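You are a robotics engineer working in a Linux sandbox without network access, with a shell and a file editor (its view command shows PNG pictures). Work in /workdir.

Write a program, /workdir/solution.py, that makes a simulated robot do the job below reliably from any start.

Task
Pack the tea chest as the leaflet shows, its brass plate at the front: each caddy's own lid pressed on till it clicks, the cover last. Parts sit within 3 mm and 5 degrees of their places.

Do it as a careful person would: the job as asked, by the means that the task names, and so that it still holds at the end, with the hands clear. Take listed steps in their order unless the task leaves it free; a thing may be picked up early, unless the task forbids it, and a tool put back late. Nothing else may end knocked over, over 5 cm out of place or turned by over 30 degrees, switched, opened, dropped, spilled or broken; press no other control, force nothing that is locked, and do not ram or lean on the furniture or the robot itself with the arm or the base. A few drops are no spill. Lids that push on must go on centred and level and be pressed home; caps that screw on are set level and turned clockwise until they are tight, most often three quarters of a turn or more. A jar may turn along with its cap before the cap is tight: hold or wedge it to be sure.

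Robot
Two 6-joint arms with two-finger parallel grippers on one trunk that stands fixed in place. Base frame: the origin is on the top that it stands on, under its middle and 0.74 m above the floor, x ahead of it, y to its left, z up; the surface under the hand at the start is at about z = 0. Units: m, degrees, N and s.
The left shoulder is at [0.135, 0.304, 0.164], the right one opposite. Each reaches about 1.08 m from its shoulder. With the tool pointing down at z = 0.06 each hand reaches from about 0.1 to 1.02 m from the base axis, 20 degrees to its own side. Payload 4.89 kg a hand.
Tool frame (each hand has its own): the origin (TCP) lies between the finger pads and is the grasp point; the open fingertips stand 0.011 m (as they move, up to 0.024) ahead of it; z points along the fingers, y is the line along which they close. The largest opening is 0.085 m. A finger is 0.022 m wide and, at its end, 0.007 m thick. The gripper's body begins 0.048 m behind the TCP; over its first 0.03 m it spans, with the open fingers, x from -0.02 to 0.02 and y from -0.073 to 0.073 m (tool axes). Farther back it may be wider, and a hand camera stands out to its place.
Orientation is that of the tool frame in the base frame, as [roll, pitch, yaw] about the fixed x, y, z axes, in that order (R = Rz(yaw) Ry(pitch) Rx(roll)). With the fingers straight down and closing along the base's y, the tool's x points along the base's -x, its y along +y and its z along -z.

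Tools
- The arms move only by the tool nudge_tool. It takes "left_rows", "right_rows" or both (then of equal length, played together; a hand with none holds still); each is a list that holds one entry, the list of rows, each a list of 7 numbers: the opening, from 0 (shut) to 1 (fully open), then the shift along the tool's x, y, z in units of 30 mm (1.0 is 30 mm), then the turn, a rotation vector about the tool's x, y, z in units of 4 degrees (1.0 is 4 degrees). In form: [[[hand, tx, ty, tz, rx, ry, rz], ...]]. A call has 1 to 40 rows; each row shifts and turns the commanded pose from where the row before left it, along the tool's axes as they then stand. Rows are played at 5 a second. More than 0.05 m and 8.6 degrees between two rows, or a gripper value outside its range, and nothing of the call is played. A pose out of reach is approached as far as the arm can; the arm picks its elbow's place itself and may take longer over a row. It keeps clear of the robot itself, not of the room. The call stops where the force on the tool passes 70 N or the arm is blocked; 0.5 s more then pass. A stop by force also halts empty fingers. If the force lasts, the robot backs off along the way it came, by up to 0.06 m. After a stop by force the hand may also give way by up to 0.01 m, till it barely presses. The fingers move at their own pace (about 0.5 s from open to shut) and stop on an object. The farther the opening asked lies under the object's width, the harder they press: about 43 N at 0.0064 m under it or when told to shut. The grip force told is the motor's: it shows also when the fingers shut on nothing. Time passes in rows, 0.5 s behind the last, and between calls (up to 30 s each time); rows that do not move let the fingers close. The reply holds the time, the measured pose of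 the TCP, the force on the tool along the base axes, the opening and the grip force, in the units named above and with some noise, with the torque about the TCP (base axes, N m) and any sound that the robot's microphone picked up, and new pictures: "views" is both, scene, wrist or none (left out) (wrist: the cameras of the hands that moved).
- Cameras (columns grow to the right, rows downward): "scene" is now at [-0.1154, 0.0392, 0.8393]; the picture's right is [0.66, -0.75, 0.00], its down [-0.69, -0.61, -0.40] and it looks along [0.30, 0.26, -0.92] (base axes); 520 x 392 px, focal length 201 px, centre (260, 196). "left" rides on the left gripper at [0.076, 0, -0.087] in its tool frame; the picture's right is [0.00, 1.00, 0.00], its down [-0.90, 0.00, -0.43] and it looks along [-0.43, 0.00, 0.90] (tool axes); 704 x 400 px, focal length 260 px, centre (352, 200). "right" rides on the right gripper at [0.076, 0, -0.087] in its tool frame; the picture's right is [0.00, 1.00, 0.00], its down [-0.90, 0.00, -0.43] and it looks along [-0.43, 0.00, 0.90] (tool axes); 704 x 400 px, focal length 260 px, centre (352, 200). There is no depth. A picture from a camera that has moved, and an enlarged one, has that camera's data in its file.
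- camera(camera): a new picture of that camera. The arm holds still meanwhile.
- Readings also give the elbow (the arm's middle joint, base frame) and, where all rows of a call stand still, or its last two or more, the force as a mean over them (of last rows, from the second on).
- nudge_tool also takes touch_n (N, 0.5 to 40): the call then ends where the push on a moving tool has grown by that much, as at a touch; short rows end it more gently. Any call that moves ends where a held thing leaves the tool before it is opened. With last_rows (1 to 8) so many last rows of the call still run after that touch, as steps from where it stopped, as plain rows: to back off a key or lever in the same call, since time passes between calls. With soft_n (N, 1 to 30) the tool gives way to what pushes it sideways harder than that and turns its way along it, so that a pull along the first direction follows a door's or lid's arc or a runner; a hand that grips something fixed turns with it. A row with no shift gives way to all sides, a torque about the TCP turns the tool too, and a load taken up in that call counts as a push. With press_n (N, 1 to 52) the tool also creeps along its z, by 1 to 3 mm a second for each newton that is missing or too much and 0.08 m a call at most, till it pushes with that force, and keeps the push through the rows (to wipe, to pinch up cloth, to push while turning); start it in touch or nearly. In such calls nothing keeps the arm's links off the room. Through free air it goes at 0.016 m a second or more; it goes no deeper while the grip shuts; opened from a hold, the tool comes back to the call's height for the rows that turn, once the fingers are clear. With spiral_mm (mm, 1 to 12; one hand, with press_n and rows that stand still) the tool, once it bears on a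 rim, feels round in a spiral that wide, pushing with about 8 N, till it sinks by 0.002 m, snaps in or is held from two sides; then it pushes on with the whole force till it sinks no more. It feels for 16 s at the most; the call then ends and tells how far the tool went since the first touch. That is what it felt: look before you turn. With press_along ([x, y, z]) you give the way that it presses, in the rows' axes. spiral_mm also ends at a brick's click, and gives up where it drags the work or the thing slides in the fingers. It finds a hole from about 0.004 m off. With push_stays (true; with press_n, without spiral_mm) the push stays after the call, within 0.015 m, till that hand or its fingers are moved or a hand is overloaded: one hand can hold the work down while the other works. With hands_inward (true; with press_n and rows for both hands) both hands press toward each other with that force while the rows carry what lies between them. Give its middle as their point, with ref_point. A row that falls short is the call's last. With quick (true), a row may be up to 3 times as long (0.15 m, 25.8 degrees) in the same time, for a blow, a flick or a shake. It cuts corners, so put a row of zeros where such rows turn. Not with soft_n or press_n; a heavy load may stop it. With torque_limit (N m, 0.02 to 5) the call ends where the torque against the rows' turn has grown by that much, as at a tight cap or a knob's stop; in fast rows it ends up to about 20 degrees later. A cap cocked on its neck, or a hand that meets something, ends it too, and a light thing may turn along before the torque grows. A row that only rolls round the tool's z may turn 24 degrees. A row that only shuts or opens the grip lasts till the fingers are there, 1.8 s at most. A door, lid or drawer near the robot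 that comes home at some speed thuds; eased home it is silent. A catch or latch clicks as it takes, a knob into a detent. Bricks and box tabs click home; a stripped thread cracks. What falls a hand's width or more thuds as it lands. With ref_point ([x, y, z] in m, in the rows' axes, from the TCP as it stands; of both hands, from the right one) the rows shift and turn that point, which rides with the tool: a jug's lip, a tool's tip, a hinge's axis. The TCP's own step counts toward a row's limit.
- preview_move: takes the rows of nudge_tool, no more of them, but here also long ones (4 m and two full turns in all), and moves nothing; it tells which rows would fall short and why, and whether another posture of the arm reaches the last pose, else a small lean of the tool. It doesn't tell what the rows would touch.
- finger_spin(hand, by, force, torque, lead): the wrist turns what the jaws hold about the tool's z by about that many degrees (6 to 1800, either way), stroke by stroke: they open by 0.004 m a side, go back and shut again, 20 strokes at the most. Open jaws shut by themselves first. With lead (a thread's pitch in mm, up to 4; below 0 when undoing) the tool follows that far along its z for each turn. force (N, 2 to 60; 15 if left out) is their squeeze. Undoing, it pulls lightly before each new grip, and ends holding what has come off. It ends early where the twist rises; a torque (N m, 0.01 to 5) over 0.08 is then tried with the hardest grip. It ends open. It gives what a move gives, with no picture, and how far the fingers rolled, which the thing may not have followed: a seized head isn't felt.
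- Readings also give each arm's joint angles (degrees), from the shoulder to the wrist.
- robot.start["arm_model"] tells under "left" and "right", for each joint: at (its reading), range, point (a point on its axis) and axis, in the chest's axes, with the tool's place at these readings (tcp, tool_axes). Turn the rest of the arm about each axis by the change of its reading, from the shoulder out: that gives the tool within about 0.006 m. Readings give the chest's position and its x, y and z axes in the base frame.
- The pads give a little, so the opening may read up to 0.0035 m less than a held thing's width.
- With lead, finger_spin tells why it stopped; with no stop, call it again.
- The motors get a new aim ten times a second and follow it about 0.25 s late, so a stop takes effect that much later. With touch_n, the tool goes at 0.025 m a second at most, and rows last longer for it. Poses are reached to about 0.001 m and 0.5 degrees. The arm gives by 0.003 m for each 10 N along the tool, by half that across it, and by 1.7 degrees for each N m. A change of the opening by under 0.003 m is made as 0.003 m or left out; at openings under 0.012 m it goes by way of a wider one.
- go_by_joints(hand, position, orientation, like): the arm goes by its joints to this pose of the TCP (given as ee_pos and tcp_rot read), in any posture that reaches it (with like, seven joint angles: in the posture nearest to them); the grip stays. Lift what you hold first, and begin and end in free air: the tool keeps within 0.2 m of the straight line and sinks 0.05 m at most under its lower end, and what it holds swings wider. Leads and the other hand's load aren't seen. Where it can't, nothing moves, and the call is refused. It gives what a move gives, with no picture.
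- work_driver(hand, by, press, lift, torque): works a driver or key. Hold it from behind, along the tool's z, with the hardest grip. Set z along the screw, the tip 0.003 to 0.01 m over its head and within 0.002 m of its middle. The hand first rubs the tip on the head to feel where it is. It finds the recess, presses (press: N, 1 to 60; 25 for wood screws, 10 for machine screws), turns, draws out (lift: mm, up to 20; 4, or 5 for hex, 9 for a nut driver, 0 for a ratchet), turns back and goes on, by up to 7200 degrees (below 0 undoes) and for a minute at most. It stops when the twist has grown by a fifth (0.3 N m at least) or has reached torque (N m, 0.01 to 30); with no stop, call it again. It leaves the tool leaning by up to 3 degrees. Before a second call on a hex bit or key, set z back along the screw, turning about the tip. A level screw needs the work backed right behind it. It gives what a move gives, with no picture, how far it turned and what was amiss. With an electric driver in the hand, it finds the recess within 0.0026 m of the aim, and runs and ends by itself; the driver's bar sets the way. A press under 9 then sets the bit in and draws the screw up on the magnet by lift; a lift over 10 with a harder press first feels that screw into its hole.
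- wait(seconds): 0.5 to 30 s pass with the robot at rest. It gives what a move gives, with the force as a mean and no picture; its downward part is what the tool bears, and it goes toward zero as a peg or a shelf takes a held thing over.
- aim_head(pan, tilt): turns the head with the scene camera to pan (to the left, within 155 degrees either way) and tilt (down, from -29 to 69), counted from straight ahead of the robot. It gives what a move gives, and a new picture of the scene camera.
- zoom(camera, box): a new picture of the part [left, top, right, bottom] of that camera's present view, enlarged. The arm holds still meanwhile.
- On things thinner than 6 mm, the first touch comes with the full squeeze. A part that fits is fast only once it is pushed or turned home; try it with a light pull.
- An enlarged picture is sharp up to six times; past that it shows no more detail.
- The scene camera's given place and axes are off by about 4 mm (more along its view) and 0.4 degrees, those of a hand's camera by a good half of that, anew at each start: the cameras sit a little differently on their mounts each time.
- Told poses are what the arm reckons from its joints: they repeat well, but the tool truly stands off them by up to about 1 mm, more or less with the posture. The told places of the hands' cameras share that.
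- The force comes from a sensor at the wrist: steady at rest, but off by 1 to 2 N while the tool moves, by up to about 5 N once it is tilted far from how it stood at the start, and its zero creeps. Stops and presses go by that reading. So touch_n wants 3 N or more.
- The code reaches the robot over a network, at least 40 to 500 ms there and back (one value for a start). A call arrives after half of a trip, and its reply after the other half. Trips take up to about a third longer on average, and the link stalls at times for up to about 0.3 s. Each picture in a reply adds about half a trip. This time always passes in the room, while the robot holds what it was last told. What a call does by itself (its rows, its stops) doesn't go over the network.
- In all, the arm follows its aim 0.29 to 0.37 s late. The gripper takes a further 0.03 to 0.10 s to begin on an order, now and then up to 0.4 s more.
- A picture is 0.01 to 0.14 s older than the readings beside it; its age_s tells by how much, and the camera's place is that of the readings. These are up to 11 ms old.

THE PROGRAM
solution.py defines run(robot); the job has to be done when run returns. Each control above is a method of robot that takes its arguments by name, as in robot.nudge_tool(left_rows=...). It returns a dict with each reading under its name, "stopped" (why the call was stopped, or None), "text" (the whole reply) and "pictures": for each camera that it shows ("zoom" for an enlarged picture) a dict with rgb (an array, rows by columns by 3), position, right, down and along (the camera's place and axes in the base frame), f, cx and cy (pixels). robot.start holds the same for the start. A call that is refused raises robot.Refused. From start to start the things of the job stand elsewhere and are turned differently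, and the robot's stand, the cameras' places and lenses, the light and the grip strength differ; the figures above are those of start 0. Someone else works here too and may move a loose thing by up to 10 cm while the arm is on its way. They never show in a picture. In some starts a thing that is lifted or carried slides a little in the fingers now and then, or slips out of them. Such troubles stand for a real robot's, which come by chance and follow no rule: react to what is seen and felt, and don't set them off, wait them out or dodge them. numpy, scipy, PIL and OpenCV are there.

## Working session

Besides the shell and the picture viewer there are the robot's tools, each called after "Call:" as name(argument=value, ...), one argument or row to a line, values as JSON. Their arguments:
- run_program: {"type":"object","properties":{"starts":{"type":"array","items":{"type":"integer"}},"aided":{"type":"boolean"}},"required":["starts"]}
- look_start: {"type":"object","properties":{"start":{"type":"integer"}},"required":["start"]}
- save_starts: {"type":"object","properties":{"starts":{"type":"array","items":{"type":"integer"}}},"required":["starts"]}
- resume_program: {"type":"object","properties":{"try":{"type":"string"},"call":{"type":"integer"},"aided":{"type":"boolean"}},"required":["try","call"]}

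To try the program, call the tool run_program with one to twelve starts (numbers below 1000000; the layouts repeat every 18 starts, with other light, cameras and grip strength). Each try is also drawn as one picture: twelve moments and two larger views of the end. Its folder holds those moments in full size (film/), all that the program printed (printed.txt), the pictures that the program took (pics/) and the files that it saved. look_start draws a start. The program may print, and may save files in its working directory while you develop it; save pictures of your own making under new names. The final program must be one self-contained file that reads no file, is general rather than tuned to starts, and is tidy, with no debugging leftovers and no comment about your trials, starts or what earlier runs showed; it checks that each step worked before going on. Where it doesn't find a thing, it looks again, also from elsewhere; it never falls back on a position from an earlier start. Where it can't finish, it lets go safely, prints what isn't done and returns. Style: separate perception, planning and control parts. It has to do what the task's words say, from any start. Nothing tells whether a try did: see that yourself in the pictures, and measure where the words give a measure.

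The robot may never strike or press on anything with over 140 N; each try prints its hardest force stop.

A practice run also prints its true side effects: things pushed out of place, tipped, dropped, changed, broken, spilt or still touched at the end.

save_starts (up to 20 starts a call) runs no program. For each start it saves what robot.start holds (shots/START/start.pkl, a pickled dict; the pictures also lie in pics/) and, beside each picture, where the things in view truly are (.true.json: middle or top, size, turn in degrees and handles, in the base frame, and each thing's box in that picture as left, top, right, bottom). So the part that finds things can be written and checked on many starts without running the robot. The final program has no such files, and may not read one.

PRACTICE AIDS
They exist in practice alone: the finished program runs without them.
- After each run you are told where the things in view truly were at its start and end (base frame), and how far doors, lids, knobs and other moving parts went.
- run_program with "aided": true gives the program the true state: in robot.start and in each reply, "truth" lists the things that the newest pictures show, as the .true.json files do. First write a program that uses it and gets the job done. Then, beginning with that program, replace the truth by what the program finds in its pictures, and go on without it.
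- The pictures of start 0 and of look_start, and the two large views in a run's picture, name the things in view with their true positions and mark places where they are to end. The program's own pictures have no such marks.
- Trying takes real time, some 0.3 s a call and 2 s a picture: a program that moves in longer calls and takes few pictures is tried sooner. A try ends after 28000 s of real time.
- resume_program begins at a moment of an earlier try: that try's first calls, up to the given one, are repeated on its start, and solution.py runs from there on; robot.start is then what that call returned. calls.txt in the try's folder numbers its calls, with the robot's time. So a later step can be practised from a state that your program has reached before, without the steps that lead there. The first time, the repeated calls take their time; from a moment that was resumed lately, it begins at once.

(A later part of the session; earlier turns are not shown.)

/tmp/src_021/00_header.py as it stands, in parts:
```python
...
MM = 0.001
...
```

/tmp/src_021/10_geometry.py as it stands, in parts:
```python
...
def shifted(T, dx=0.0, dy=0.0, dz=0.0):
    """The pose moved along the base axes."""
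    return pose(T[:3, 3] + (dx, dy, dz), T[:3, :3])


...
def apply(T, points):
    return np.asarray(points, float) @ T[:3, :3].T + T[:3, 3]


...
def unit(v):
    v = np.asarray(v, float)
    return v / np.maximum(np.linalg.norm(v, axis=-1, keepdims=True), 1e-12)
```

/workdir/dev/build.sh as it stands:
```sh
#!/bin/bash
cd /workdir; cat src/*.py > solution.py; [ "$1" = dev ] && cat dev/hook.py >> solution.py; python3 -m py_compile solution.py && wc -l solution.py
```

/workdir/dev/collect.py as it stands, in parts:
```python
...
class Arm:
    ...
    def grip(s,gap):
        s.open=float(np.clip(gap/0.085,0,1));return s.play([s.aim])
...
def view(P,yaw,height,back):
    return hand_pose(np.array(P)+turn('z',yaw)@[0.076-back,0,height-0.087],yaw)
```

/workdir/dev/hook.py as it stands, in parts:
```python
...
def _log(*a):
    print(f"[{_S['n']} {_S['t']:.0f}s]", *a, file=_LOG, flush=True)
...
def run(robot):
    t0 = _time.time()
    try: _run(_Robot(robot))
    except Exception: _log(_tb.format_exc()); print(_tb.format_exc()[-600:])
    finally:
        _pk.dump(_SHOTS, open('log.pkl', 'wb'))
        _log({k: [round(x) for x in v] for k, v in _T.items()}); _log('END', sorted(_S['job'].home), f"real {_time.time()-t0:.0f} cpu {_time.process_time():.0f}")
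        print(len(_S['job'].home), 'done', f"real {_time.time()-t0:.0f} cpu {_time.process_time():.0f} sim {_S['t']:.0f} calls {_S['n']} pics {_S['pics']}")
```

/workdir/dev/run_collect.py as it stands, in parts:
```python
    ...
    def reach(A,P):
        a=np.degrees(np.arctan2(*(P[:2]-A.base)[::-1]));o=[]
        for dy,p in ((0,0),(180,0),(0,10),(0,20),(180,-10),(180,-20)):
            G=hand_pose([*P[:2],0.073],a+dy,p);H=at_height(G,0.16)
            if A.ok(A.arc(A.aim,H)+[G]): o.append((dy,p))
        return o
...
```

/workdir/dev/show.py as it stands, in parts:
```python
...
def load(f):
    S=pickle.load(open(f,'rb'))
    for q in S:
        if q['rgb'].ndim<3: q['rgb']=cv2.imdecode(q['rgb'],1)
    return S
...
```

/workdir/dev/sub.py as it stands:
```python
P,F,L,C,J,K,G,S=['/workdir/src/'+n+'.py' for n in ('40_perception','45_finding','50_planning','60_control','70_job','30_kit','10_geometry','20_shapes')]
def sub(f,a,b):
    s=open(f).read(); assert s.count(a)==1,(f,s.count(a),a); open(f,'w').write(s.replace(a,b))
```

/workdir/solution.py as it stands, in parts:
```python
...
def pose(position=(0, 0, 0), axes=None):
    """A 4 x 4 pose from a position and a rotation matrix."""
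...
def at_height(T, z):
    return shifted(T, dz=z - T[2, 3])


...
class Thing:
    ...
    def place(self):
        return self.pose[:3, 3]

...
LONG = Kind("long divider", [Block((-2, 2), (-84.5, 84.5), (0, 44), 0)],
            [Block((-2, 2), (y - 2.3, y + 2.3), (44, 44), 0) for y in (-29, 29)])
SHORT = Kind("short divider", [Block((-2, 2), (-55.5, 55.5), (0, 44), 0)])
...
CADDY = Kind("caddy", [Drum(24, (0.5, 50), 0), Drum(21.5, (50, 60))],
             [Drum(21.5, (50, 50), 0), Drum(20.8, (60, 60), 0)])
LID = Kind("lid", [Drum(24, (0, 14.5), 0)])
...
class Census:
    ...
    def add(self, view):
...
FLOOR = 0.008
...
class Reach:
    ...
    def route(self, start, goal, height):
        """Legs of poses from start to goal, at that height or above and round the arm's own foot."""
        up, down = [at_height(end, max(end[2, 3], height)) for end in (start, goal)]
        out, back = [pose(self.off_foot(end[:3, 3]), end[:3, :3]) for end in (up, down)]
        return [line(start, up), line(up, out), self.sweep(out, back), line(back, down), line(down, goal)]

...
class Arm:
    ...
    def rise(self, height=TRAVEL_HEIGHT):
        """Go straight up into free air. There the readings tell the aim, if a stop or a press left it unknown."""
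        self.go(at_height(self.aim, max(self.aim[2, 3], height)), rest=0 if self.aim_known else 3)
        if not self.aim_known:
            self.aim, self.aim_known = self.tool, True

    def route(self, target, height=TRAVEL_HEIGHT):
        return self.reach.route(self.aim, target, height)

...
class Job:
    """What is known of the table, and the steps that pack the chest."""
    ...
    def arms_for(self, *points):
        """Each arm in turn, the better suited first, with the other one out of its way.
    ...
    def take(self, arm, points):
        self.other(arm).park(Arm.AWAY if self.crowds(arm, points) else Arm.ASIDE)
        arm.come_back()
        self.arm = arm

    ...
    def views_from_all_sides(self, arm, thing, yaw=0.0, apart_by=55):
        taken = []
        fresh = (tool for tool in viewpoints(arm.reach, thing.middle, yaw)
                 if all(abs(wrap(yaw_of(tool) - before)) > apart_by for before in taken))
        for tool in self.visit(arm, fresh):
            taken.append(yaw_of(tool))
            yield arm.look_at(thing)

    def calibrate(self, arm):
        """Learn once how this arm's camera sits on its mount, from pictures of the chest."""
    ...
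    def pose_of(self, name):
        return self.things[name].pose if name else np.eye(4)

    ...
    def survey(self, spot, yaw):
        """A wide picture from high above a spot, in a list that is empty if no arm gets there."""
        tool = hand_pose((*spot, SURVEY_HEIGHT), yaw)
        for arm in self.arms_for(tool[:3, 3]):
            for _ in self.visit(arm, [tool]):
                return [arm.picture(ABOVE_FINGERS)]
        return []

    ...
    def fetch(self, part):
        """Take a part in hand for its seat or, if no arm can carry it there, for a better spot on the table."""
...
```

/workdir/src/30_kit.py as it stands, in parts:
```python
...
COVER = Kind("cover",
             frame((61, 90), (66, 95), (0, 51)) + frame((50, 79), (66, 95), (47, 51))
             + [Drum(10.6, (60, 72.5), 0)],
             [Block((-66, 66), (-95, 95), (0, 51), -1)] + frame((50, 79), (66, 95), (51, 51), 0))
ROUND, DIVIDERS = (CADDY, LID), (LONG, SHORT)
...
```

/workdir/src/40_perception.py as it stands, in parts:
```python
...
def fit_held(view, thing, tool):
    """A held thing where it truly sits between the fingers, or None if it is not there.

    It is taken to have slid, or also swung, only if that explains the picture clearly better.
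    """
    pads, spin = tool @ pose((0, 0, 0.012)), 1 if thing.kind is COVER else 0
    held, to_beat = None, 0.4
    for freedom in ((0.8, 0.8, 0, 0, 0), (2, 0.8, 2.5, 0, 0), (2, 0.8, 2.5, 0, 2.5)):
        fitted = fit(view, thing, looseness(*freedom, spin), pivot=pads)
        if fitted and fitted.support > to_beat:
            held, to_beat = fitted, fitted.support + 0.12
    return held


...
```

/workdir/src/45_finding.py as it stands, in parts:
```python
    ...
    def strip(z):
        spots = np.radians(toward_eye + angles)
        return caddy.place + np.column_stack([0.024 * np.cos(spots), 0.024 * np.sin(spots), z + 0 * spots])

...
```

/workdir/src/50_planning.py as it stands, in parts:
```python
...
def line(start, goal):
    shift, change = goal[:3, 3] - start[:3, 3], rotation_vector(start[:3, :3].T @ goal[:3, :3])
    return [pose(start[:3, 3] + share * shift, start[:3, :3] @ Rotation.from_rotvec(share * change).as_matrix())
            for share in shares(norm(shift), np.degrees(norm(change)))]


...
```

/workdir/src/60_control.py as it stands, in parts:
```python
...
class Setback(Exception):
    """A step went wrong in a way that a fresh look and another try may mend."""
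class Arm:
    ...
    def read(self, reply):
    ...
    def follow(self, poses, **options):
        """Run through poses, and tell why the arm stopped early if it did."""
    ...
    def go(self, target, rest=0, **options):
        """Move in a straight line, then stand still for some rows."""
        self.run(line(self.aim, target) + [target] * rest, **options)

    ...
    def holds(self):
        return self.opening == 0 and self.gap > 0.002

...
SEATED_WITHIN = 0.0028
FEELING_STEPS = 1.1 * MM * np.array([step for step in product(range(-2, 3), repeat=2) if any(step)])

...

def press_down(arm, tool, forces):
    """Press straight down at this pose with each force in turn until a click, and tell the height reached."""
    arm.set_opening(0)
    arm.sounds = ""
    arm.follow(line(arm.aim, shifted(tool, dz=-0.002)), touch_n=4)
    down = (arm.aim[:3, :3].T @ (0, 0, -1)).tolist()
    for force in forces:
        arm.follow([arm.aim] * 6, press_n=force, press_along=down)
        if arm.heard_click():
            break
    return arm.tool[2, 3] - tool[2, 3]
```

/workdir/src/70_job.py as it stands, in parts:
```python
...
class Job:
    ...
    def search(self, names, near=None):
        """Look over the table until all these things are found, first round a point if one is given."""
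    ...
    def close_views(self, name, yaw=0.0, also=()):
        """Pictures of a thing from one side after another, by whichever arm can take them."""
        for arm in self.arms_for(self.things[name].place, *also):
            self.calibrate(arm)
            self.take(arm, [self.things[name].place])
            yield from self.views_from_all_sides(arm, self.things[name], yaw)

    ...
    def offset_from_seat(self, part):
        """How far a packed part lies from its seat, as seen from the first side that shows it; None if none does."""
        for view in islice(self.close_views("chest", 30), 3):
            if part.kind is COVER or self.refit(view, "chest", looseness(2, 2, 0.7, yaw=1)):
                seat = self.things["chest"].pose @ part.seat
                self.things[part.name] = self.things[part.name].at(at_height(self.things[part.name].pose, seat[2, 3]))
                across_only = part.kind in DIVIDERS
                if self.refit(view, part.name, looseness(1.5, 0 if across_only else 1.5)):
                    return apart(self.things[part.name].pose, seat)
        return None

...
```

```bash
cd /workdir && grep -n "install" runs/023_start18/log.txt | head; sed -n '/install long/,/install first/p' runs/023_start18/log.txt | grep -v preview | cut -c1-170 | head -120
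```

```text
22:[51 93s] install long divider
76:[104 178s] SETBACK install it did not go home
77:[105 179s] install long divider
87:[111 190s] SETBACK install the long divider was not under the hand
88:[112 191s] install long divider
98:[118 199s] SETBACK install the long divider was not under the hand
99:[119 201s] install long divider
138:[153 245s] install first short divider
195:[208 329s] SETBACK install it caught on a rim
196:[209 330s] install first short divider
[51 93s] install long divider
[51 93s] examine long divider
[54 97s]  picture#14 left (221.5,620.4,160.9 y-0.3 t0.2) f620
[54 97s]   fit#14 refit long divider 0.79 (239.0,620.3,4.0 y-0.2 t0.0) moved[-0.2  0.   0. ] err[2.  0.3 0. ] dyaw -0.2 TILT 0 long
[54 97s] plan long divider 
[59 97s]   -> left pick (239.2,676.5,47.2 y89.8 t20.0) drop (237.8,328.8,51.2 y-90.1 t20.0) w 0.004
[59 97s] grasp long divider left  chest
[61 102s]  picture#15 left (238.6,677.0,105.9 y89.8 t20.0) f337
[61 102s]   fit#15 refit long divider 0.89 (238.6,620.0,4.0 y-0.2 t0.0) moved[-0.4 -0.3  0. ] err[1.6 0.  0. ] dyaw -0.2 TILT 0 long
[63 107s]       at (238.4,676.3,48.1 y89.8 t20.1) aim [238.8 676.2  47.2] F [-0.2  1.   0.9] M [-8. -4.  4.] 6
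[64 108s]   gap 0.004
[64 108s] bring_over long divider 
[68 116s]  picture#16 left (238.2,293.7,143.2 y-89.7 t19.8) f280
[68 116s]   fit#16 fit_held long divider 0.76 (239.1,348.1,98.3 y-179.7 t0.2) moved[ 1.1 -1.8 -0.6] err[ 1.1 -2.9 -0.7] dyaw 0.3 TILT 0 long
[68 116s]   fit#16 fit_held long divider 0.77 (239.1,351.2,98.9 y-179.7 t0.2) moved[1.1 1.4 0. ] err[ 1.   0.3 -0.1] dyaw 0.3 TILT 0 long
[68 116s]   fit#16 fit_held long divider 0.76 (239.1,351.6,99.5 y-179.7 t0.8) moved[1.1 1.3 0.6] err[1.  0.3 0.5] dyaw 0.3 TILT 0 long
[68 116s]   fit#16 refit chest 0.75 (237.9,384.9,-0.3 y-0.1 t0.0) moved[-0.  -0.1 -0.3] err[ 0.9 -0.1 -0.3] dyaw -0.1 TILT 0 tea
[68 116s] set_down  
[70 119s]       at (237.4,330.3,91.8 y-90.2 t20.2) aim [236.7 330.3  91.5] F [ 1.2  0.3 -0.6] M [-11.  13.   4.]
[71 121s]       at (237.4,330.3,85.8 y-90.2 t20.2) aim [236.7 330.3  85.2] F [ 1.1  0.4 -0.4] M [-4. 14.  5.]
[72 123s]       at (237.4,330.2,83.8 y-90.1 t20.7) aim [236.7 330.3  83.5] F [ 0.9 -0.2  1.1] M [22. 13.  7.]
[73 124s]       at (236.8,330.3,80.1 y-90.2 t21.1) aim [236.7 330.3  79.7] F [ 0.8 -0.7  3. ] M [46. 10.  0.]
[74 126s]       at (236.8,329.9,80.0 y-90.2 t21.0) aim [236.7 329.2  79.7] F [0.8 1.  2.8] M [43.  9.  0.]
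[75 127s]       at (236.4,330.5,79.9 y-90.3 t20.9) aim [235.6 330.3  79.7] F [ 1.  -1.4  3. ] M [37.  8. -3.]
[76 128s]       at (237.8,330.8,79.6 y-90.0 t20.9) aim [237.8 330.3  79.7] F [ 0.  -1.   2.6] M [34.  8.  9.]
[77 130s]       at (236.1,329.6,80.1 y-90.2 t20.7) aim [235.6 329.2  79.7] F [1.  0.8 1.4] M [22. 11. -3.]
[78 131s]       at (238.0,328.8,79.4 y-90.1 t20.6) aim [237.8 329.2  79.7] F [-0.3  0.1  1.3] M [15. 17. 11.]
[79 133s]       at (237.5,331.2,79.7 y-90.2 t20.5) aim [236.7 331.4  79.7] F [ 0.7 -0.9  1.1] M [14.  9.  2.]
[80 134s]       at (237.5,331.3,78.8 y-90.1 t20.9) aim [236.7 331.4  78. ] F [ 0.7 -1.4  2.8] M [40. 10.  4.]
[81 135s]       at (237.3,330.4,78.6 y-90.1 t21.0) aim [236.7 330.3  78. ] F [0.8 1.  2.4] M [36.  5.  1.]
[82 137s]       at (236.4,330.6,78.6 y-90.5 t20.9) aim [235.6 331.4  78. ] F [ 1.4 -1.3  2.7] M [ 40.   1. -11.]
[83 138s]       at (236.4,330.7,78.6 y-90.4 t20.9) aim [235.6 330.3  78. ] F [ 1.4 -1.1  2.6] M [ 40.   3. -10.]
[84 140s]       at (238.2,331.2,78.3 y-90.0 t20.8) aim [237.8 331.4  78. ] F [-0.1 -1.6  2.5] M [36. 13. 13.]
[85 141s]       at (237.2,332.1,78.3 y-90.2 t20.8) aim [236.7 332.5  78. ] F [ 0.8 -1.9  2.7] M [34. 10.  1.]
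[86 142s]       at (238.2,330.2,78.2 y-90.1 t20.6) aim [237.8 330.3  78. ] F [0.3 0.9 1.4] M [26.  9.  7.]
[87 144s]       at (237.2,329.1,78.4 y-90.3 t20.3) aim [236.7 329.2  78. ] F [0.9 0.5 0.8] M [26. 11.  3.]
[88 145s]    stopped stopped in row 1 (left hand): the force on the tool changed by as much as was asked; the commanded pose now li heard None gap 0.004 0.0851
[88 145s]       at (237.3,329.0,78.4 y-90.2 t19.7) aim [236.7 329.2  53.5] F [ 0.7 -0.3 -0.6] M [4. 9. 1.] 5
[89 146s]       at (236.5,329.8,76.3 y-90.2 t20.3) aim [236.7 329.2  76.4] F [ 0.9  0.  -0.5] M [ 1. 12.  4.]
[90 148s]       at (236.2,329.9,74.4 y-90.2 t20.4) aim [236.7 329.2  74.4] F [ 0.8 -0.4  0.1] M [10. 15.  6.]
[91 149s]       at (236.5,329.9,73.1 y-90.1 t20.9) aim [236.7 329.2  72.4] F [ 0.4 -1.2  2. ] M [34. 12.  7.]
[92 150s]       at (236.9,329.7,71.5 y-90.1 t21.0) aim [236.7 329.2  70.4] F [ 0.2 -1.8  2.8] M [40. 12.  9.]
[95 154s]       at (236.3,329.4,105.3 y-90.1 t20.2) aim [236.7 329.2 106. ] F [ 0.2  0.1 -0.2] M [-2.  4. -2.]
[95 154s]   => set_down 19.0
[95 154s] press_home long divider
[102 175s]    stopped stopped in row 1 (right hand): the force on the tool changed by as much as was asked; the commanded pose now l heard None gap 0.0108 0.0
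[102 175s]       at (238.4,385.2,93.4 y-34.9 t0.4) aim [237.9 384.9  73.5] F [ 0.3 -0.3  0.9] M [1. 3. 1.] 4
[103 177s]       at (238.7,385.2,93.2 y-34.9 t0.6) aim [238.4 385.2  93.4] F [-0.2 -2.8  8.9] M [ 3. 10.  3.] 10 [-0.005235963831419579, -0.0034906035662377183, 0.9999801
[104 178s]       at (238.0,385.8,144.4 y-34.9 t0.4) aim [238.7 385.2 150. ] F [ 0.2 -0.2 -1. ] M [ 3.  5. -3.]
[104 178s] SETBACK press_home it did not go home
[104 178s] SETBACK install it did not go home
[105 179s] install long divider
[105 179s] examine long divider
[108 186s]  picture#17 right (255.0,385.2,163.7 y179.8 t0.2) f620
[108 186s]   fit#17 refit long divider 0.55 (230.9,387.8,7.7 y-175.0 t0.0) moved[-7.  3. -0.] err[ -6.1  -4.2 -17.3] dyaw 5.0 TILT 12 long
[108 186s] plan long divider 
[109 186s]   -> right pick (230.9,387.8,48.7 y95.0 t0.0) drop (237.9,384.9,48.7 y89.9 t0.0) w 0.004
[109 186s] grasp long divider right  chest
[111 190s]  picture#18 right (231.0,388.0,104.3 y95.0 t0.2) f355
[111 190s]   fit#18 refit long divider 0.27 (234.7,388.0,7.7 y-175.9 t0.0) moved[3.7 0.2 0. ] err[ -2.3  -4.  -17.3] dyaw 4.1 TILT 12 long
[111 190s] SETBACK grasp the long divider was not under the hand
[111 190s] SETBACK install the long divider was not under the hand
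[112 191s] install long divider
[112 191s] examine long divider
[115 195s]  picture#19 right (248.8,389.2,164.2 y-175.2 t0.1) f620
[115 195s]   fit#19 refit long divider 0.57 (231.0,387.1,7.7 y-175.4 t0.0) moved[ 0.1 -0.7  0. ] err[ -6.   -4.9 -17.3] dyaw 4.6 TILT 12 long
[115 195s] plan long divider 
[116 195s]   -> right pick (231.0,387.1,48.7 y94.6 t0.0) drop (237.9,384.9,48.7 y89.9 t0.0) w 0.004
[116 195s] grasp long divider right  chest
[118 199s]  picture#20 right (231.2,387.4,104.2 y94.7 t0.1) f355
[118 199s]   fit#20 refit long divider 0.29 (234.7,387.8,7.7 y-176.0 t0.0) moved[3.7 0.8 0. ] err[ -2.3  -4.2 -17.3] dyaw 4.0 TILT 12 long
[118 199s] SETBACK grasp the long divider was not under the hand
[118 199s] SETBACK install the long divider was not under the hand
[119 201s] install long divider
[119 201s] examine long divider
[122 204s]  picture#21 right (248.4,388.3,164.7 y-175.5 t0.1) f620
[122 204s]   fit#21 refit long divider 0.53 (232.9,391.7,7.7 y-173.9 t0.0) moved[ 1.9  4.6 -0. ] err[ -4.1  -0.3 -17.3] dyaw 6.1 TILT 12 long
[122 204s] plan long divider 
[123 204s]   -> right pick (232.9,391.7,48.7 y96.1 t0.0) drop (237.9,384.9,48.7 y89.9 t0.0) w 0.004
[123 204s] grasp long divider right  chest
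[125 208s]  picture#22 right (232.8,391.7,105.1 y96.1 t0.1) f357
[125 208s]   fit#22 refit long divider 0.68 (235.9,392.2,7.7 y-179.0 t0.0) moved[3.1 0.5 0. ] err[ -1.1   0.2 -17.3] dyaw 1.0 TILT 12 long
[127 213s]       at (236.5,391.7,48.0 y91.2 t0.1) aim [235.9 392.2  48.7] F [ 0.4 -0.6 -0.3] M [9. 4. 1.] 6
[128 214s]   gap 0.004
[128 214s] bring_over long divider 
[132 216s]  picture#23 right (237.6,419.9,140.8 y89.8 t0.2) f260
[132 216s]   fit#23 fit_held long divider 0.80 (237.5,418.8,100.3 y179.8 t0.2) moved[-0.2 -1.8 -0. ] err[ -0.6  -1.3 -17.7] dyaw -0.2 TILT 13 long
[132 216s]   fit#23 fit_held long divider 0.77 (237.5,416.5,104.0 y179.8 t0.2) moved[-0.2 -4.1  3.7] err[ -0.6  -3.6 -14. ] dyaw -0.2 TILT 13 long
[132 216s]   fit#23 fit_held long divider 0.85 (237.6,423.5,114.3 y179.8 t12.7) moved[-0.  -1.8 13.4] err[-0.4 -1.4 -4.3] dyaw -0.2 TILT 13 long
[132 216s]   fit#23 refit chest 0.76 (237.4,386.1,0.2 y0.2 t0.0) moved[-0.5  1.3  0.4] err[0.4 1.1 0.2] dyaw 0.2 TILT 0 tea
[132 216s] set_down  
[134 220s]       at (237.5,387.3,87.5 y90.3 t0.2) aim [237.6 387.4  87.6] F [ 0.5  0.1 -0.6] M [4. 7. 0.]
[135 221s]       at (237.7,387.3,81.5 y90.3 t0.2) aim [237.6 387.4  81.3] F [ 0.3 -0.5 -0. ] M [2. 3. 0.]
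[136 222s]       at (237.8,387.4,79.3 y90.3 t0.2) aim [237.6 387.4  79.6] F [ 0.3 -0.5 -0.3] M [7. 2. 2.]
[137 224s]       at (237.6,387.2,75.4 y90.3 t0.2) aim [237.6 387.4  75.8] F [ 0.4 -0.7 -0.3] M [12.  4.  1.]
[138 225s]       at (237.4,387.3,74.3 y90.3 t0.2) aim [237.6 387.4  74.1] F [ 0.4 -0.3 -0.6] M [1. 5. 1.]
[139 227s]       at (237.5,387.4,49.5 y90.3 t0.2) aim [237.6 387.4  49.6] F [ 0.2 -0.2 -0.2] M [6. 0. 1.] 5
[140 228s]       at (237.6,387.3,48.3 y90.3 t0.1) aim [237.6 387.4  47.5] F [ 0.2 -0.1  1.3] M [-6.  0.  1.]
[141 230s]       at (237.7,387.4,47.8 y90.3 t0.1) aim [237.6 387.4  45.5] F [-0.  -0.2  5.5] M [-5.  7.  0.]
[144 234s]   => set_down -0.8
[144 234s] check_seated long divider
[144 234s] offset_from_seat long divider
[147 237s]  picture#24 right (222.4,377.2,155.4 y30.3 t0.1) f397
[147 237s]   fit#24 refit chest 0.75 (237.5,386.4,-0.3 y0.2 t0.0) moved[ 0.1  0.2 -0.4] 
[147 237s]   fit#24 refit long divider 0.36 (241.7,386.4,7.7 y-179.8 t0.0) moved[4.2 0.  0. ] err[  3.7  -1.6 -17.3] dyaw 0.2 TILT 12 long
[150 240s]  picture#25 right (222.2,395.0,155.0 y-30.0 t0.1) f396
[150 240s]   fit#25 refit chest 0.77 (237.2,386.2,-0.2 y0.2 t0.0) moved[-0.3 -0.1  0. ] err[ 0.2  1.2 -0.2] dyaw 0.2 TILT 0 tea
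[150 240s]   fit#25 refit long divider 0.32 (241.0,386.3,7.8 y-179.8 t0.0) moved[3.8 0.  0. ] err[  3.   -1.7 -17.2] dyaw 0.2 TILT 12 long
[153 245s]  picture#26 right (237.6,368.8,155.8 y89.8 t0.2) f431
[153 245s]   fit#26 refit chest 0.89 (237.2,386.3,-0.2 y0.2 t0.0) moved[-0.1  0.   0. ] err[ 0.2  1.3 -0.2] dyaw 0.2 TILT 0 tea
[153 245s]   fit#26 refit long divider 0.74 (237.6,386.3,7.8 y-179.8 t0.0) moved[0.4 0.  0. ] err[ -0.4  -1.7 -17.2] dyaw 0.2 TILT 12 long
[153 245s]   => offset_from_seat 0.4
[153 245s] install first short divider
```

```bash
cd /workdir/dev && cat > t_push.py <<'E'
import re,glob,sys,collections
D=collections.defaultdict(list)
for f in sorted(glob.glob(f'/workdir/runs/{sys.argv[1]}_*/log.txt')):
    cur=None;part=None
    for l in open(f):
        m=re.search(r'\] install (.*)',l)
        if m: part=m.group(1).strip()
        if '] set_down' in l: cur=[]
        elif cur is not None and ' at (' in l:
            m=re.search(r'aim \[(.*?)\] F \[(.*?)\]',l); a=list(map(float,m.group(1).split())); F=list(map(float,m.group(2).split())); cur.append((a,F,l.rstrip().endswith(' 5')))
        elif cur and ('=> set_down' in l or 'SETBACK set_down' in l):
            base=cur[0][1][2]; s=[]
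            for (a,F,t),(b,_,_) in zip(cur[1:],cur):
                if t: s.append('|'); continue
                s.append(('~' if abs(a[2]-b[2])<0.1 else '')+f'{F[2]-base:.1f}')
            k='long' if 'long' in part else part.split()[-1]
            D[k].append(f.split('_')[-1][5:-8]+': '+' '.join(s)); cur=None
for k in sys.argv[2:]:
    print(k); print('\n'.join(D[k]) if k in('long','divider','cover') else ' ; '.join(x.split('|')[0] for x in D[k]))
E
python3 t_push.py 021 long divider lid caddy cover | cut -c1-1300
```

```text
long
0: 0.4 0.4 0.8 0.9 | 0.7 4.4
1: 0.2 -0.1 0.4 0.7 | 0.5 0.5 0.6 0.6 0.6 0.6 0.6 0.5
10: 0.8 0.8 2.7 ~3.6 ~1.2 1.8 | 3.7
11: 0.5 3.3 ~0.1 0.3 0.4 | 5.6
12: 0.2 0.3 0.6 0.9 | 4.4
2: 0.1 0.4 0.6 0.7 | 0.2 0.2 0.2 0.3 0.2 0.3 0.3 0.2
3: 0.1 -0.5 5.1 ~0.8 0.4 | 1.3 4.4
5: -0.1 0.3 0.2 2.5 ~0.3 | 0.8 5.2
6: -0.1 -0.1 1.7 0.2 | 3.7
7: 0.2 0.2 0.1 0.0 | 1.9 7.1
8: 0.0 1.4 0.4 0.1 | 3.1 8.4
9: 0.5 1.2 6.6 ~3.5 ~0.6 2.7 ~1.7 ~0.5 | 0.8 4.6
divider
0: 0.6 0.2 0.6 0.7 0.6 0.9 0.2 0.5 | 2.6 7.9
0: 0.0 -0.2 -0.1 -0.1 0.0 0.2 0.2 -0.1 | 1.3 9.9
1: 0.1 0.6 0.3 0.5 0.2 0.2 -0.2 0.1 | 2.0 6.8
1: 0.3 0.5 0.4 0.4 0.8 1.3 0.9 0.7 | 1.2 6.8
11: 0.4 0.1 0.5 0.4 0.5 0.3 0.2 0.5 | 4.8
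11: 0.2 0.3 -0.2 0.2 0.4 0.4 0.4 0.2 | 2.5 8.6
12: 0.2 0.3 -0.1 0.2 0.5 0.8 0.5 2.7 ~3.5 ~0.7 | 0.3 5.0
12: 0.7 0.5 0.3 0.9 -0.3 0.2 0.2 -0.1 | 4.1
2: 0.3 0.3 1.6 4.8 ~4.0 ~4.3 ~4.0 ~4.4 ~4.0 ~3.7 ~3.7 ~0.4 1.1 0.5 0.2 0.1 | 2.8 9.1
2: 0.5 0.4 0.3 0.3 0.5 0.5 0.3 0.5 | 2.6 9.4
3: 0.0 1.2 0.1 0.3 0.4 0.2 0.3 0.1 | 0.6 5.6
3: 0.4 1.1 1.0 0.4 0.3 0.7 0.5 0.6 | 0.9 4.9
5: -0.4 -1.0 -0.5 -0.5 -0.1 -0.4 -0.7 -0.1 | 0.1 3.5
5: 0.8 0.8 0.1 0.5 0.0 -0.4 0.7 1.0 | 0.6 3.9
6: 0.2 0.7 0.3 0.5 0.4 0.5 0.7 4.4 ~0.2 | 3.1 8.7
6: 0.0 0.2 -0.2 2.9 ~2.9 ~3.2 ~1.0 3.9 ~1.0 0.1 0.0 0.3 | 3.6
7: 0.3 0.3 0.2 2.5 ~2.7 ~2.1 ~0.1 0.9 2.7 ~3.0 ~2.3 ~2.2 ~1.5 ~0.8 0.6 0.1 | 0.8 3.6
7: 0.1 0.5 1.0 4.2 ~0.8 0.7 0.1 0.9 1.6 | 1.4 6.2 -0.4
8: 0.5 1.6 0.7 0.7 0.8 1.3 0.8 0.6 | 0.5 2.6 9.0
8: -0.1 0.1 0.5 -0.1 -0.4 0.1 0.7 0.3 | 0.3 3.0 7.7
9: -0.3 0.1 -0.1 0.3 1.6 5.7 ~5.5 ~-0.1 0.1 -0.2 | -0.1 4.4
9: 0.3 0.3 0.6 0.6 1.4 1.4 0.6 0.3 | 0.5 5.9
lid
0: 0.5 0.8  ; 0: 0.1 0.1  ; 0: -0.4 0.6  ; 0: -0.2 0.3  ; 0:  ; 0: 0.2 0.1  ; 0: 0.2 -0.1  ; 0:  ; 1: 0.4 4.4 ~0.5  ; 1:  ; 1:  ; 11: 0.0 0.4  ; 11: 0.4 0.6  ; 11: 0.0 -0.1  ; 11: 0.0 0.0  ; 11: 0.1 0.3  ; 11: 0.1 0.3  ; 2: 0.4 0.5  ; 2: 0.1 1.1  ; 2:  ; 2: 0.3 1.8  ; 2: 0.1 0.1  ; 2:  ; 2: 0.6 1.8  ; 2: 0.3 1.9  ; 2:  ; 2:  ; 3: -0.1 -0.4  ; 3:  ; 5: 0.6 1.6  ; 5: 0.0 0.3  ; 5: -0.2 0.7  ; 5: 0.6 1.6  ; 5: 0.2 0.4  ; 5: -0.1 2.1  ; 6: 0.5 0.5  ; 6: 0.2 0.3  ; 6: 0.1 1.4  ; 6: 0.6 0.8  ; 6: 0.4 0.5  ; 6: 0.0 0.1  ; 7: 0.2 0.5  ; 7: 0.3 2.7 ~1.3  ; 7: 0.5 1.9  ; 7: 0.5 0.5  ; 7: 0.0 0.7  ; 7: 0.5 0.6  ; 8: -0.4 -0.5  ; 8: 8.0 ~6.7 ~7.3 ~6.7 ~7.4 ~7.7 ~6.5 ~6.4 ~8.0 ~6.3 ~7.7 ~5.2 ~7.1 ~4.8 ~3.0 7.0 ~7.8 ~6.2 ~7.3 ~5.9 ~6.1 ~7.3 ~7.8 ~7.6 ~8.5 ~8.3 ~7.9 ~4.5 ~5.6 ~5.8 ~2.9  ; 8: -0.2 -0.2  ; 8: 0.3 0.6  ; 8: 0.6 0.9  ; 8: -0.2 0.0  ; 8: 8.8 ~8.7 ~9.7 ~8.9 ~7.0 ~7.2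 ~8.3 ~6.2 ~7.2 ~6.4 ~7.1 ~7.4 ~7.1 ~5.9 ~6.7 ~6.7 ~6.7 ~7.0 ~7.8 ~6.0 ~6.8 ~0.6 0.8  ; 8:  ; 9: 0.4 1.0  ; 9: -0.1 0.1  ; 9:  ; 9: 0.6 2.9 ~0.0  ; 9: 0.2 0.2  ; 9: -0.3 -0.3  ; 9: 0.3 0.8 
caddy
0: 0.0 0.0  ; 0: 0.4 0.6  ; 0: 0.3 0.7  ; 0: 0.5 0.3  ; 0: 0.7 0.4  ; 0: 0.2 0.0  ; 1: 0.5 0.6  ; 1: 0.6 0.7  ; 1: 0.6 0.8  ; 1: 0.1 -0.2  ; 1: 0.8 0.8  ; 1: 0.6 0.4  ; 11: 0.4 0.4  ; 11: 0.4 0.6  ; 11: 0.3 0.1  ; 11: 0.4 0.6  ; 11: 0.0 0.1  ; 11: 0.1 0.0  ; 12: 0.5 0.5  ; 12: 0.8 0.7  ; 2: 0.2 0.3  ; 2: 0.2 0.3  ; 2: 0.2 0.4  ; 2: 0.4 0.5  ; 2: -0.1 -0.1  ; 2: 0.0 0.1  ; 3: 0.4 0.5  ; 3: 0.1 0.0  ; 3: 0.8 0.6  ; 3: 0.7 0.5  ; 3: 0.1 0.1  ; 3: 0.2 0.3  ; 5: 0.4 0.7  ; 5: 0.1 0.1  ; 5: 0.9 1.7  ; 5: 0.2 0.6  ; 5: 0.5 0.3  ; 5: 0.3 0.5  ; 6: 0.2 0.4  ; 6:  ; 6: 0.1 0.0  ; 6: 0.4 0.3  ; 6: 0.4 0.3  ; 6: 0.4 1.1  ; 6: 0.4 0.4  ; 7: 0.6 0.3  ; 7: 0.6 0.7  ; 7: 0.0 0.3  ; 7: 0.8 1.2  ; 7: 0.3 0.2  ; 7: 0.8 0.9  ; 8: 0.2 0.7  ; 8: 0.5 0.4  ; 8: 0.1 0.4  ; 8: 0.4 0.5  ; 8: 0.9 0.8  ; 8: -0.5 0.0  ; 9: 0.8 0.9  ; 9: 0.6 0.6  ; 9: 0.9 0.6  ; 9: 0.4 0.2  ; 9: 0.3 0.5  ; 9: 0.0 0.0 
cover
0: 3.6 ~6.3 ~6.4 ~6.8 ~5.2 ~6.0 ~6.0 ~6.2 ~5.4 ~6.1 ~6.5 ~6.0 ~5.8 ~3.7 ~3.5 ~2.4 ~5.0 ~2.8 ~2.6 ~2.9 ~2.7 ~2.6 ~2.7 ~2.7 ~2.1
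0: | 1.7 7.1
0: 2.8 ~2.3 ~4.8 ~5.5 ~4.3 ~5.1 ~5.7 ~4.9 ~5.8 ~5.8 ~5.5 ~2.5 ~3.9 ~3.7 ~1.8 ~3.1 ~2.8 ~3.1 ~2.5 ~1.5 ~2.6 ~4.5 ~4.3 ~3.9 ~2.4
0: | 1.3 7.5
0: 1.6 8.3 ~8.2 ~8.5 ~8.2 ~7.4 ~8.3 ~7.5 ~7.8 ~7.5 ~5.2 ~4.9 ~5.2 ~4.5 ~5.6 ~5.8 ~5.1 ~5.9 ~5.3 ~6.5 ~6.9 ~5.6 ~6.1 ~6.9 ~6.0 ~6.9
0: | 0.6 3.1 7.7
0: 2.1 8.7 ~8.7 ~8.7 ~9.1 ~7.8 ~8.7 ~8.0 ~8.6 ~8.6 ~7.2 ~8.0 ~8.1 ~8.8 ~8.5 ~8.4 ~5.9 ~5.1 ~6.7 ~5.6 ~7.1 ~5.7 ~6.9 ~6.1 ~5.7 ~7.1
0: | -0.6 3.2 9.2
11: 0.0 0.0 | 4.3
2: 0.4 0.5 | 3.1 7.8
5: 0.5 0.6 | 4.8
6: -0.4 0.1 | 6.7
8: -0.1 -0.1 | 5.2
9: -0.1 -0.3 | -0.3 6.1
```

```bash
cd /workdir && python3 - <<'E'
import sys; sys.path.insert(0,'dev')
from sub import *
s=open(C).read()
a=s.index('FEELING_STEPS ='); b=s.index('def press_down')
s=s[:a]+'''FEELING_STEP = 1.1 * MM


def feel_into_seat(arm, seat, rims, most_steps):
    """Lower a held part until it rests, and tell how far above its seat that is.

    Each rim is tried gently. Where the part catches, the hand feels round for the way in.
    """
    arm.go(shifted(seat, dz=max(rims, default=0) + 0.005), rest=4)
    unloaded, aside, tried = arm.force, (0, 0), []

    def push_at(step, height, **options):
        target = shifted(seat, *np.multiply(step, FEELING_STEP), height)
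        arm.follow(line(arm.aim, target) + [target] * 2, **options)
        if not arm.holds():
            raise Setback("it left the fingers")
        return arm.force[2] - unloaded[2]

    def way_in(height, push):
        off_rim = unit(np.cross(arm.torque, (0, 0, 1))[:2])
        hint = 0.2 * np.clip((arm.force - unloaded)[:2], -1, 1) + 0.05 * off_rim
        steps = [step for step in product(range(-3, 4), repeat=2) if step not in (aside, *tried)]
        steps.sort(key=lambda step: norm(np.subtract(step, aside)) + 0.4 * norm(step) - step @ hint)
        for step in steps[:most_steps - len(tried)]:
            tried.append(step)
            if push_at(step, height) < max(1.15, push / 3):
                return step
        raise Setback("it caught on a rim")

    def height_now():
        return arm.tool[2, 3] - seat[2, 3]

    heights = [rim - beyond for rim in rims for beyond in (0.0013, 0.003)]
    while heights:
        height = heights.pop(0)
        while (push := push_at(aside, height)) > 5.5 and height < max(rims) + 0.006:
            height += 0.001
        if push > 2:
            aside = way_in(height, push)
            heights = [height - 0.0015] + [lower for lower in heights if lower < height - 0.0025]
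        else:
            tried.clear()
    push_at(aside, 0.001, touch_n=5)
    height = height_now()
    while height > -0.012 and push_at(aside, height := height - 0.002) < 3.2:
        pass
    if not -0.008 < height_now() < (0.007 if rims else 0.012):
        raise Setback(f"it came to rest {height_now() / MM:.0f} mm above its seat")
    return height_now()


'''+s[b:]
open(C,'w').write(s)
sub(P,'''for freedom in ((0.8, 0.8, 0, 0, 0),''','''for freedom in ((0.3 if thing.kind in DIVIDERS else 0.8, 0.8, 0, 0, 0),''')
sub(J,'''        for view in islice(self.close_views("chest", 30), 3):
            if part.kind is COVER''','''        for view in islice(self.close_views("chest", 30), 3):
            if part.kind in DIVIDERS and abs(apply(inv(self.things[part.name].pose), view.eye)[0]) < 0.03:
                continue
            if part.kind is COVER''')
E
sed -n '/def offset_from_seat/,/def check_seated/p' src/70_job.py
python3 dev/t_push.py 021 long divider >/dev/null; grep -h "=> set_down" -A0 runs/021_*/log.txt | awk '{print $NF}' | sort -n | awk '{a[NR]=$1} END{print a[1],a[int(NR*.1)],a[int(NR/2)],a[int(NR*.9)],a[NR-8],a[NR-4],a[NR-3],a[NR-2],a[NR-1],a[NR]}'
```

```text
    def offset_from_seat(self, part):
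        """How far a packed part lies from its seat, as seen from the first side that shows it; None if none does."""
        for view in islice(self.close_views("chest", 30), 3):
            if part.kind in DIVIDERS and abs(apply(inv(self.things[part.name].pose), view.eye)[0]) < 0.03:
                continue
            if part.kind is COVER or self.refit(view, "chest", looseness(2, 2, 0.7, yaw=1)):
                seat = self.things["chest"].pose @ part.seat
                self.things[part.name] = self.things[part.name].at(at_height(self.things[part.name].pose, seat[2, 3]))
                across_only = part.kind in DIVIDERS
                if self.refit(view, part.name, looseness(1.5, 0 if across_only else 1.5)):
                    return apart(self.things[part.name].pose, seat)
        return None

    def check_seated(self, part):
-1.3 -0.3 -- 0.9 1.5 1.6 1.6 1.7 4.8 5.1
```

```bash
cd /workdir && python3 - <<'E'
import sys; sys.path.insert(0,'dev')
from sub import *
sub(C,"< max(1.15, push / 3)","< max(1.35, push / 3)")
sub(C,"height_now() < (0.007 if rims else 0.012):","height_now() < min((*rims, 0.01)) - 0.003:")
E
cat > dev/hook_collect.py <<'E'

# ======== drop collection ========
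_rng = None; _install = Job.install; _DROPPED = set()
def _drop(job, part):
    if part.kind is LID and part.name.replace('lid', 'caddy') in _DROPPED:
        c = part.name.replace('lid', 'caddy'); job.things[c] = Thing(CADDY, job.things['chest'].pose @ at_height(part.seat, FLOOR))
    job.fetch(part); load = job.load; arm = load.arm
    goal = job.pose_of(load.base) @ load.seat
    up = at_height(arm.aim, load.height)
    poses = line(arm.aim, up) + [t for leg in arm.reach.route(up, at_height(goal @ load.grip.tool, load.height + .015), load.height) for t in leg]
    k = _rng.integers(1, len(poses)); poses = (poses + [poses[-1]] * 2)[:k + 2]
    rows = arm.rows(poses); rr = list(rows.values())[0][0]
    for r in rr[k - 1:]: r[0] = (load.grip.width + 0.008) / 0.085
    arm.opening = load.grip.width + 0.008
    arm.read(arm.robot.nudge_tool(**rows)); arm.aim = poses[-1]; job.load = None
    _DROPPED.add(part.name); old = job.things.pop(part.name); spot = arm.tool[:2, 3].copy(); arm.rise()
    _log('DROP', part.name, k, 'of', len(poses), spot)
    n = len(_SHOTS)
    for yaw in (0, 70, -70): job.survey(spot, yaw)
    key = part.name.replace('first ', '').replace('second ', '').replace(' caddy', ' tea caddy').replace(' lid', ' caddy lid')
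    seen = [q for s in _SHOTS[n:] for q in s['truth'] if key in q['name'] and all(norm(np.subtract(q['centre'], o.middle)) > .012 for o in job.things.values() if o.kind is part.kind)]
    for s in _SHOTS[n:]: s.update(drop=part.name, spot=spot, role='area', true=seen[0] if seen else None)
    _log('  fell', seen[:1])
    if seen:
        n = len(_SHOTS); ghost = Thing(part.kind, pose(np.array(seen[0]['centre']) - part.kind.middle))
        for a in job.arms_for(ghost.place):
            job.calibrate(a); job.take(a, [ghost.place]); n = len(_SHOTS)
            list(islice(job.views_from_all_sides(a, ghost), 3)); break
        for s in _SHOTS[n:]: s.update(drop=part.name, spot=spot, role='close', true=seen[0])
def _inst(job, part):
    global _rng
    _rng = _rng or np.random.default_rng(int(abs(job.things['chest'].place[0]) * 1e7))
    if part.name in _DROPPED or part.name in job.packed and part.name in job.home: return
    if part.kind not in DIVIDERS and _MODE == 'div': raise SystemError('enough')
    p = {LONG: .6, SHORT: 1 if _DROPPED else .8}.get(part.kind) if _MODE == 'div' else {CADDY: .45, LID: 1 if part.name.replace('lid', 'caddy') in _DROPPED else .6, COVER: 1}.get(part.kind, 0)
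    if part.name not in job.packed and not job.load and _rng.random() < p: _drop(job, part)
    else: _install(job, part)
Job.install = _inst
E
dev/build.sh dev; (echo "_MODE='div'"; cat dev/hook_collect.py) >> solution.py; sed -i 's/print(_tb.format_exc()\[-600:\])/print(_tb.format_exc()[-200:])/' dev/hook.py; dev/build.sh dev; (echo "_MODE='div'"; cat dev/hook_collect.py) >> solution.py; python3 -m pyflakes solution.py 2>/dev/null | head
```

```text
1711 solution.py
1711 solution.py
```

Call:
run_program(
  starts=[18],
  aided=true,
)

```text
start 18: the program ran to its end; ended at 224 s after 147 calls; force stops 0; side effects: none; picture: runs/024_start18/film.png
truly, at the start (base frame, m): green tea caddy middle [0.223, 0.137, 0.03], turned -2.0 degrees; red tea caddy middle [0.061, 0.156, 0.03], turned 16.0 degrees; yellow tea caddy middle [0.242, 0.204, 0.03], turned -90.0 degrees; blue tea caddy middle [0.101, 0.233, 0.03], turned -81.0 degrees; white tea caddy middle [0.183, 0.057, 0.03], turned -105.0 degrees; black tea caddy middle [0.135, 0.147, 0.03], turned -99.0 degrees; chest cover middle [0.339, 0.668, 0.037], turned -96.0 degrees; green caddy lid middle [0.288, 0.023, 0.008], turned -91.0 degrees; red caddy lid middle [0.31, 0.221, 0.008], turned -100.0 degrees; yellow caddy lid middle [0.374, 0.298, 0.008], turned -9.0 degrees; blue caddy lid middle [0.38, 0.133, 0.008], turned -95.0 degrees; white caddy lid middle [0.392, 0.22, 0.008], turned -87.0 degrees; black caddy lid middle [0.374, 0.388, 0.008], turned -83.0 degrees; leaflet middle [0.543, -0.065, 0.133], turned -90.0 degrees; leaflet middle [0.537, 0.42, 0.133], turned -90.0 degrees; tea glass middle [0.395, -0.125, 0.053], turned -90.0 degrees
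truly, at the end (base frame, m): long divider middle [0.272, 0.517, 0.002], turned 180.0 degrees; short divider middle [0.296, 0.513, 0.006], turned 148.0 degrees; short divider middle [0.306, 0.552, 0.008], turned 172.0 degrees; green tea caddy middle [0.223, 0.137, 0.03], turned -2.0 degrees; red tea caddy middle [0.061, 0.156, 0.03], turned 16.0 degrees; yellow tea caddy middle [0.242, 0.204, 0.03], turned -90.0 degrees; white tea caddy middle [0.183, 0.057, 0.03], turned -105.0 degrees; black tea caddy middle [0.135, 0.147, 0.03], turned -99.0 degrees; chest cover middle [0.339, 0.668, 0.037], turned -96.0 degrees; green caddy lid middle [0.288, 0.023, 0.008], turned -91.0 degrees; red caddy lid middle [0.31, 0.221, 0.008], turned -100.0 degrees; yellow caddy lid middle [0.374, 0.298, 0.008], turned -9.0 degrees; blue caddy lid middle [0.38, 0.133, 0.008], turned -95.0 degrees; white caddy lid middle [0.392, 0.22, 0.008], turned -87.0 degrees; black caddy lid middle [0.374, 0.388, 0.008], turned -83.0 degrees; tea chest middle [0.236, 0.385, 0.021], turned -90.0 degrees
ne 1746, in _inst
    if part.kind not in DIVIDERS and _MODE == 'div': raise SystemError('enough')
                                                     ^^^^^^^^^^^^^^^^^^^^^^^^^^^
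SystemError: enough

0 done real 203 cpu 10 sim 224 calls 147 pics 38
```

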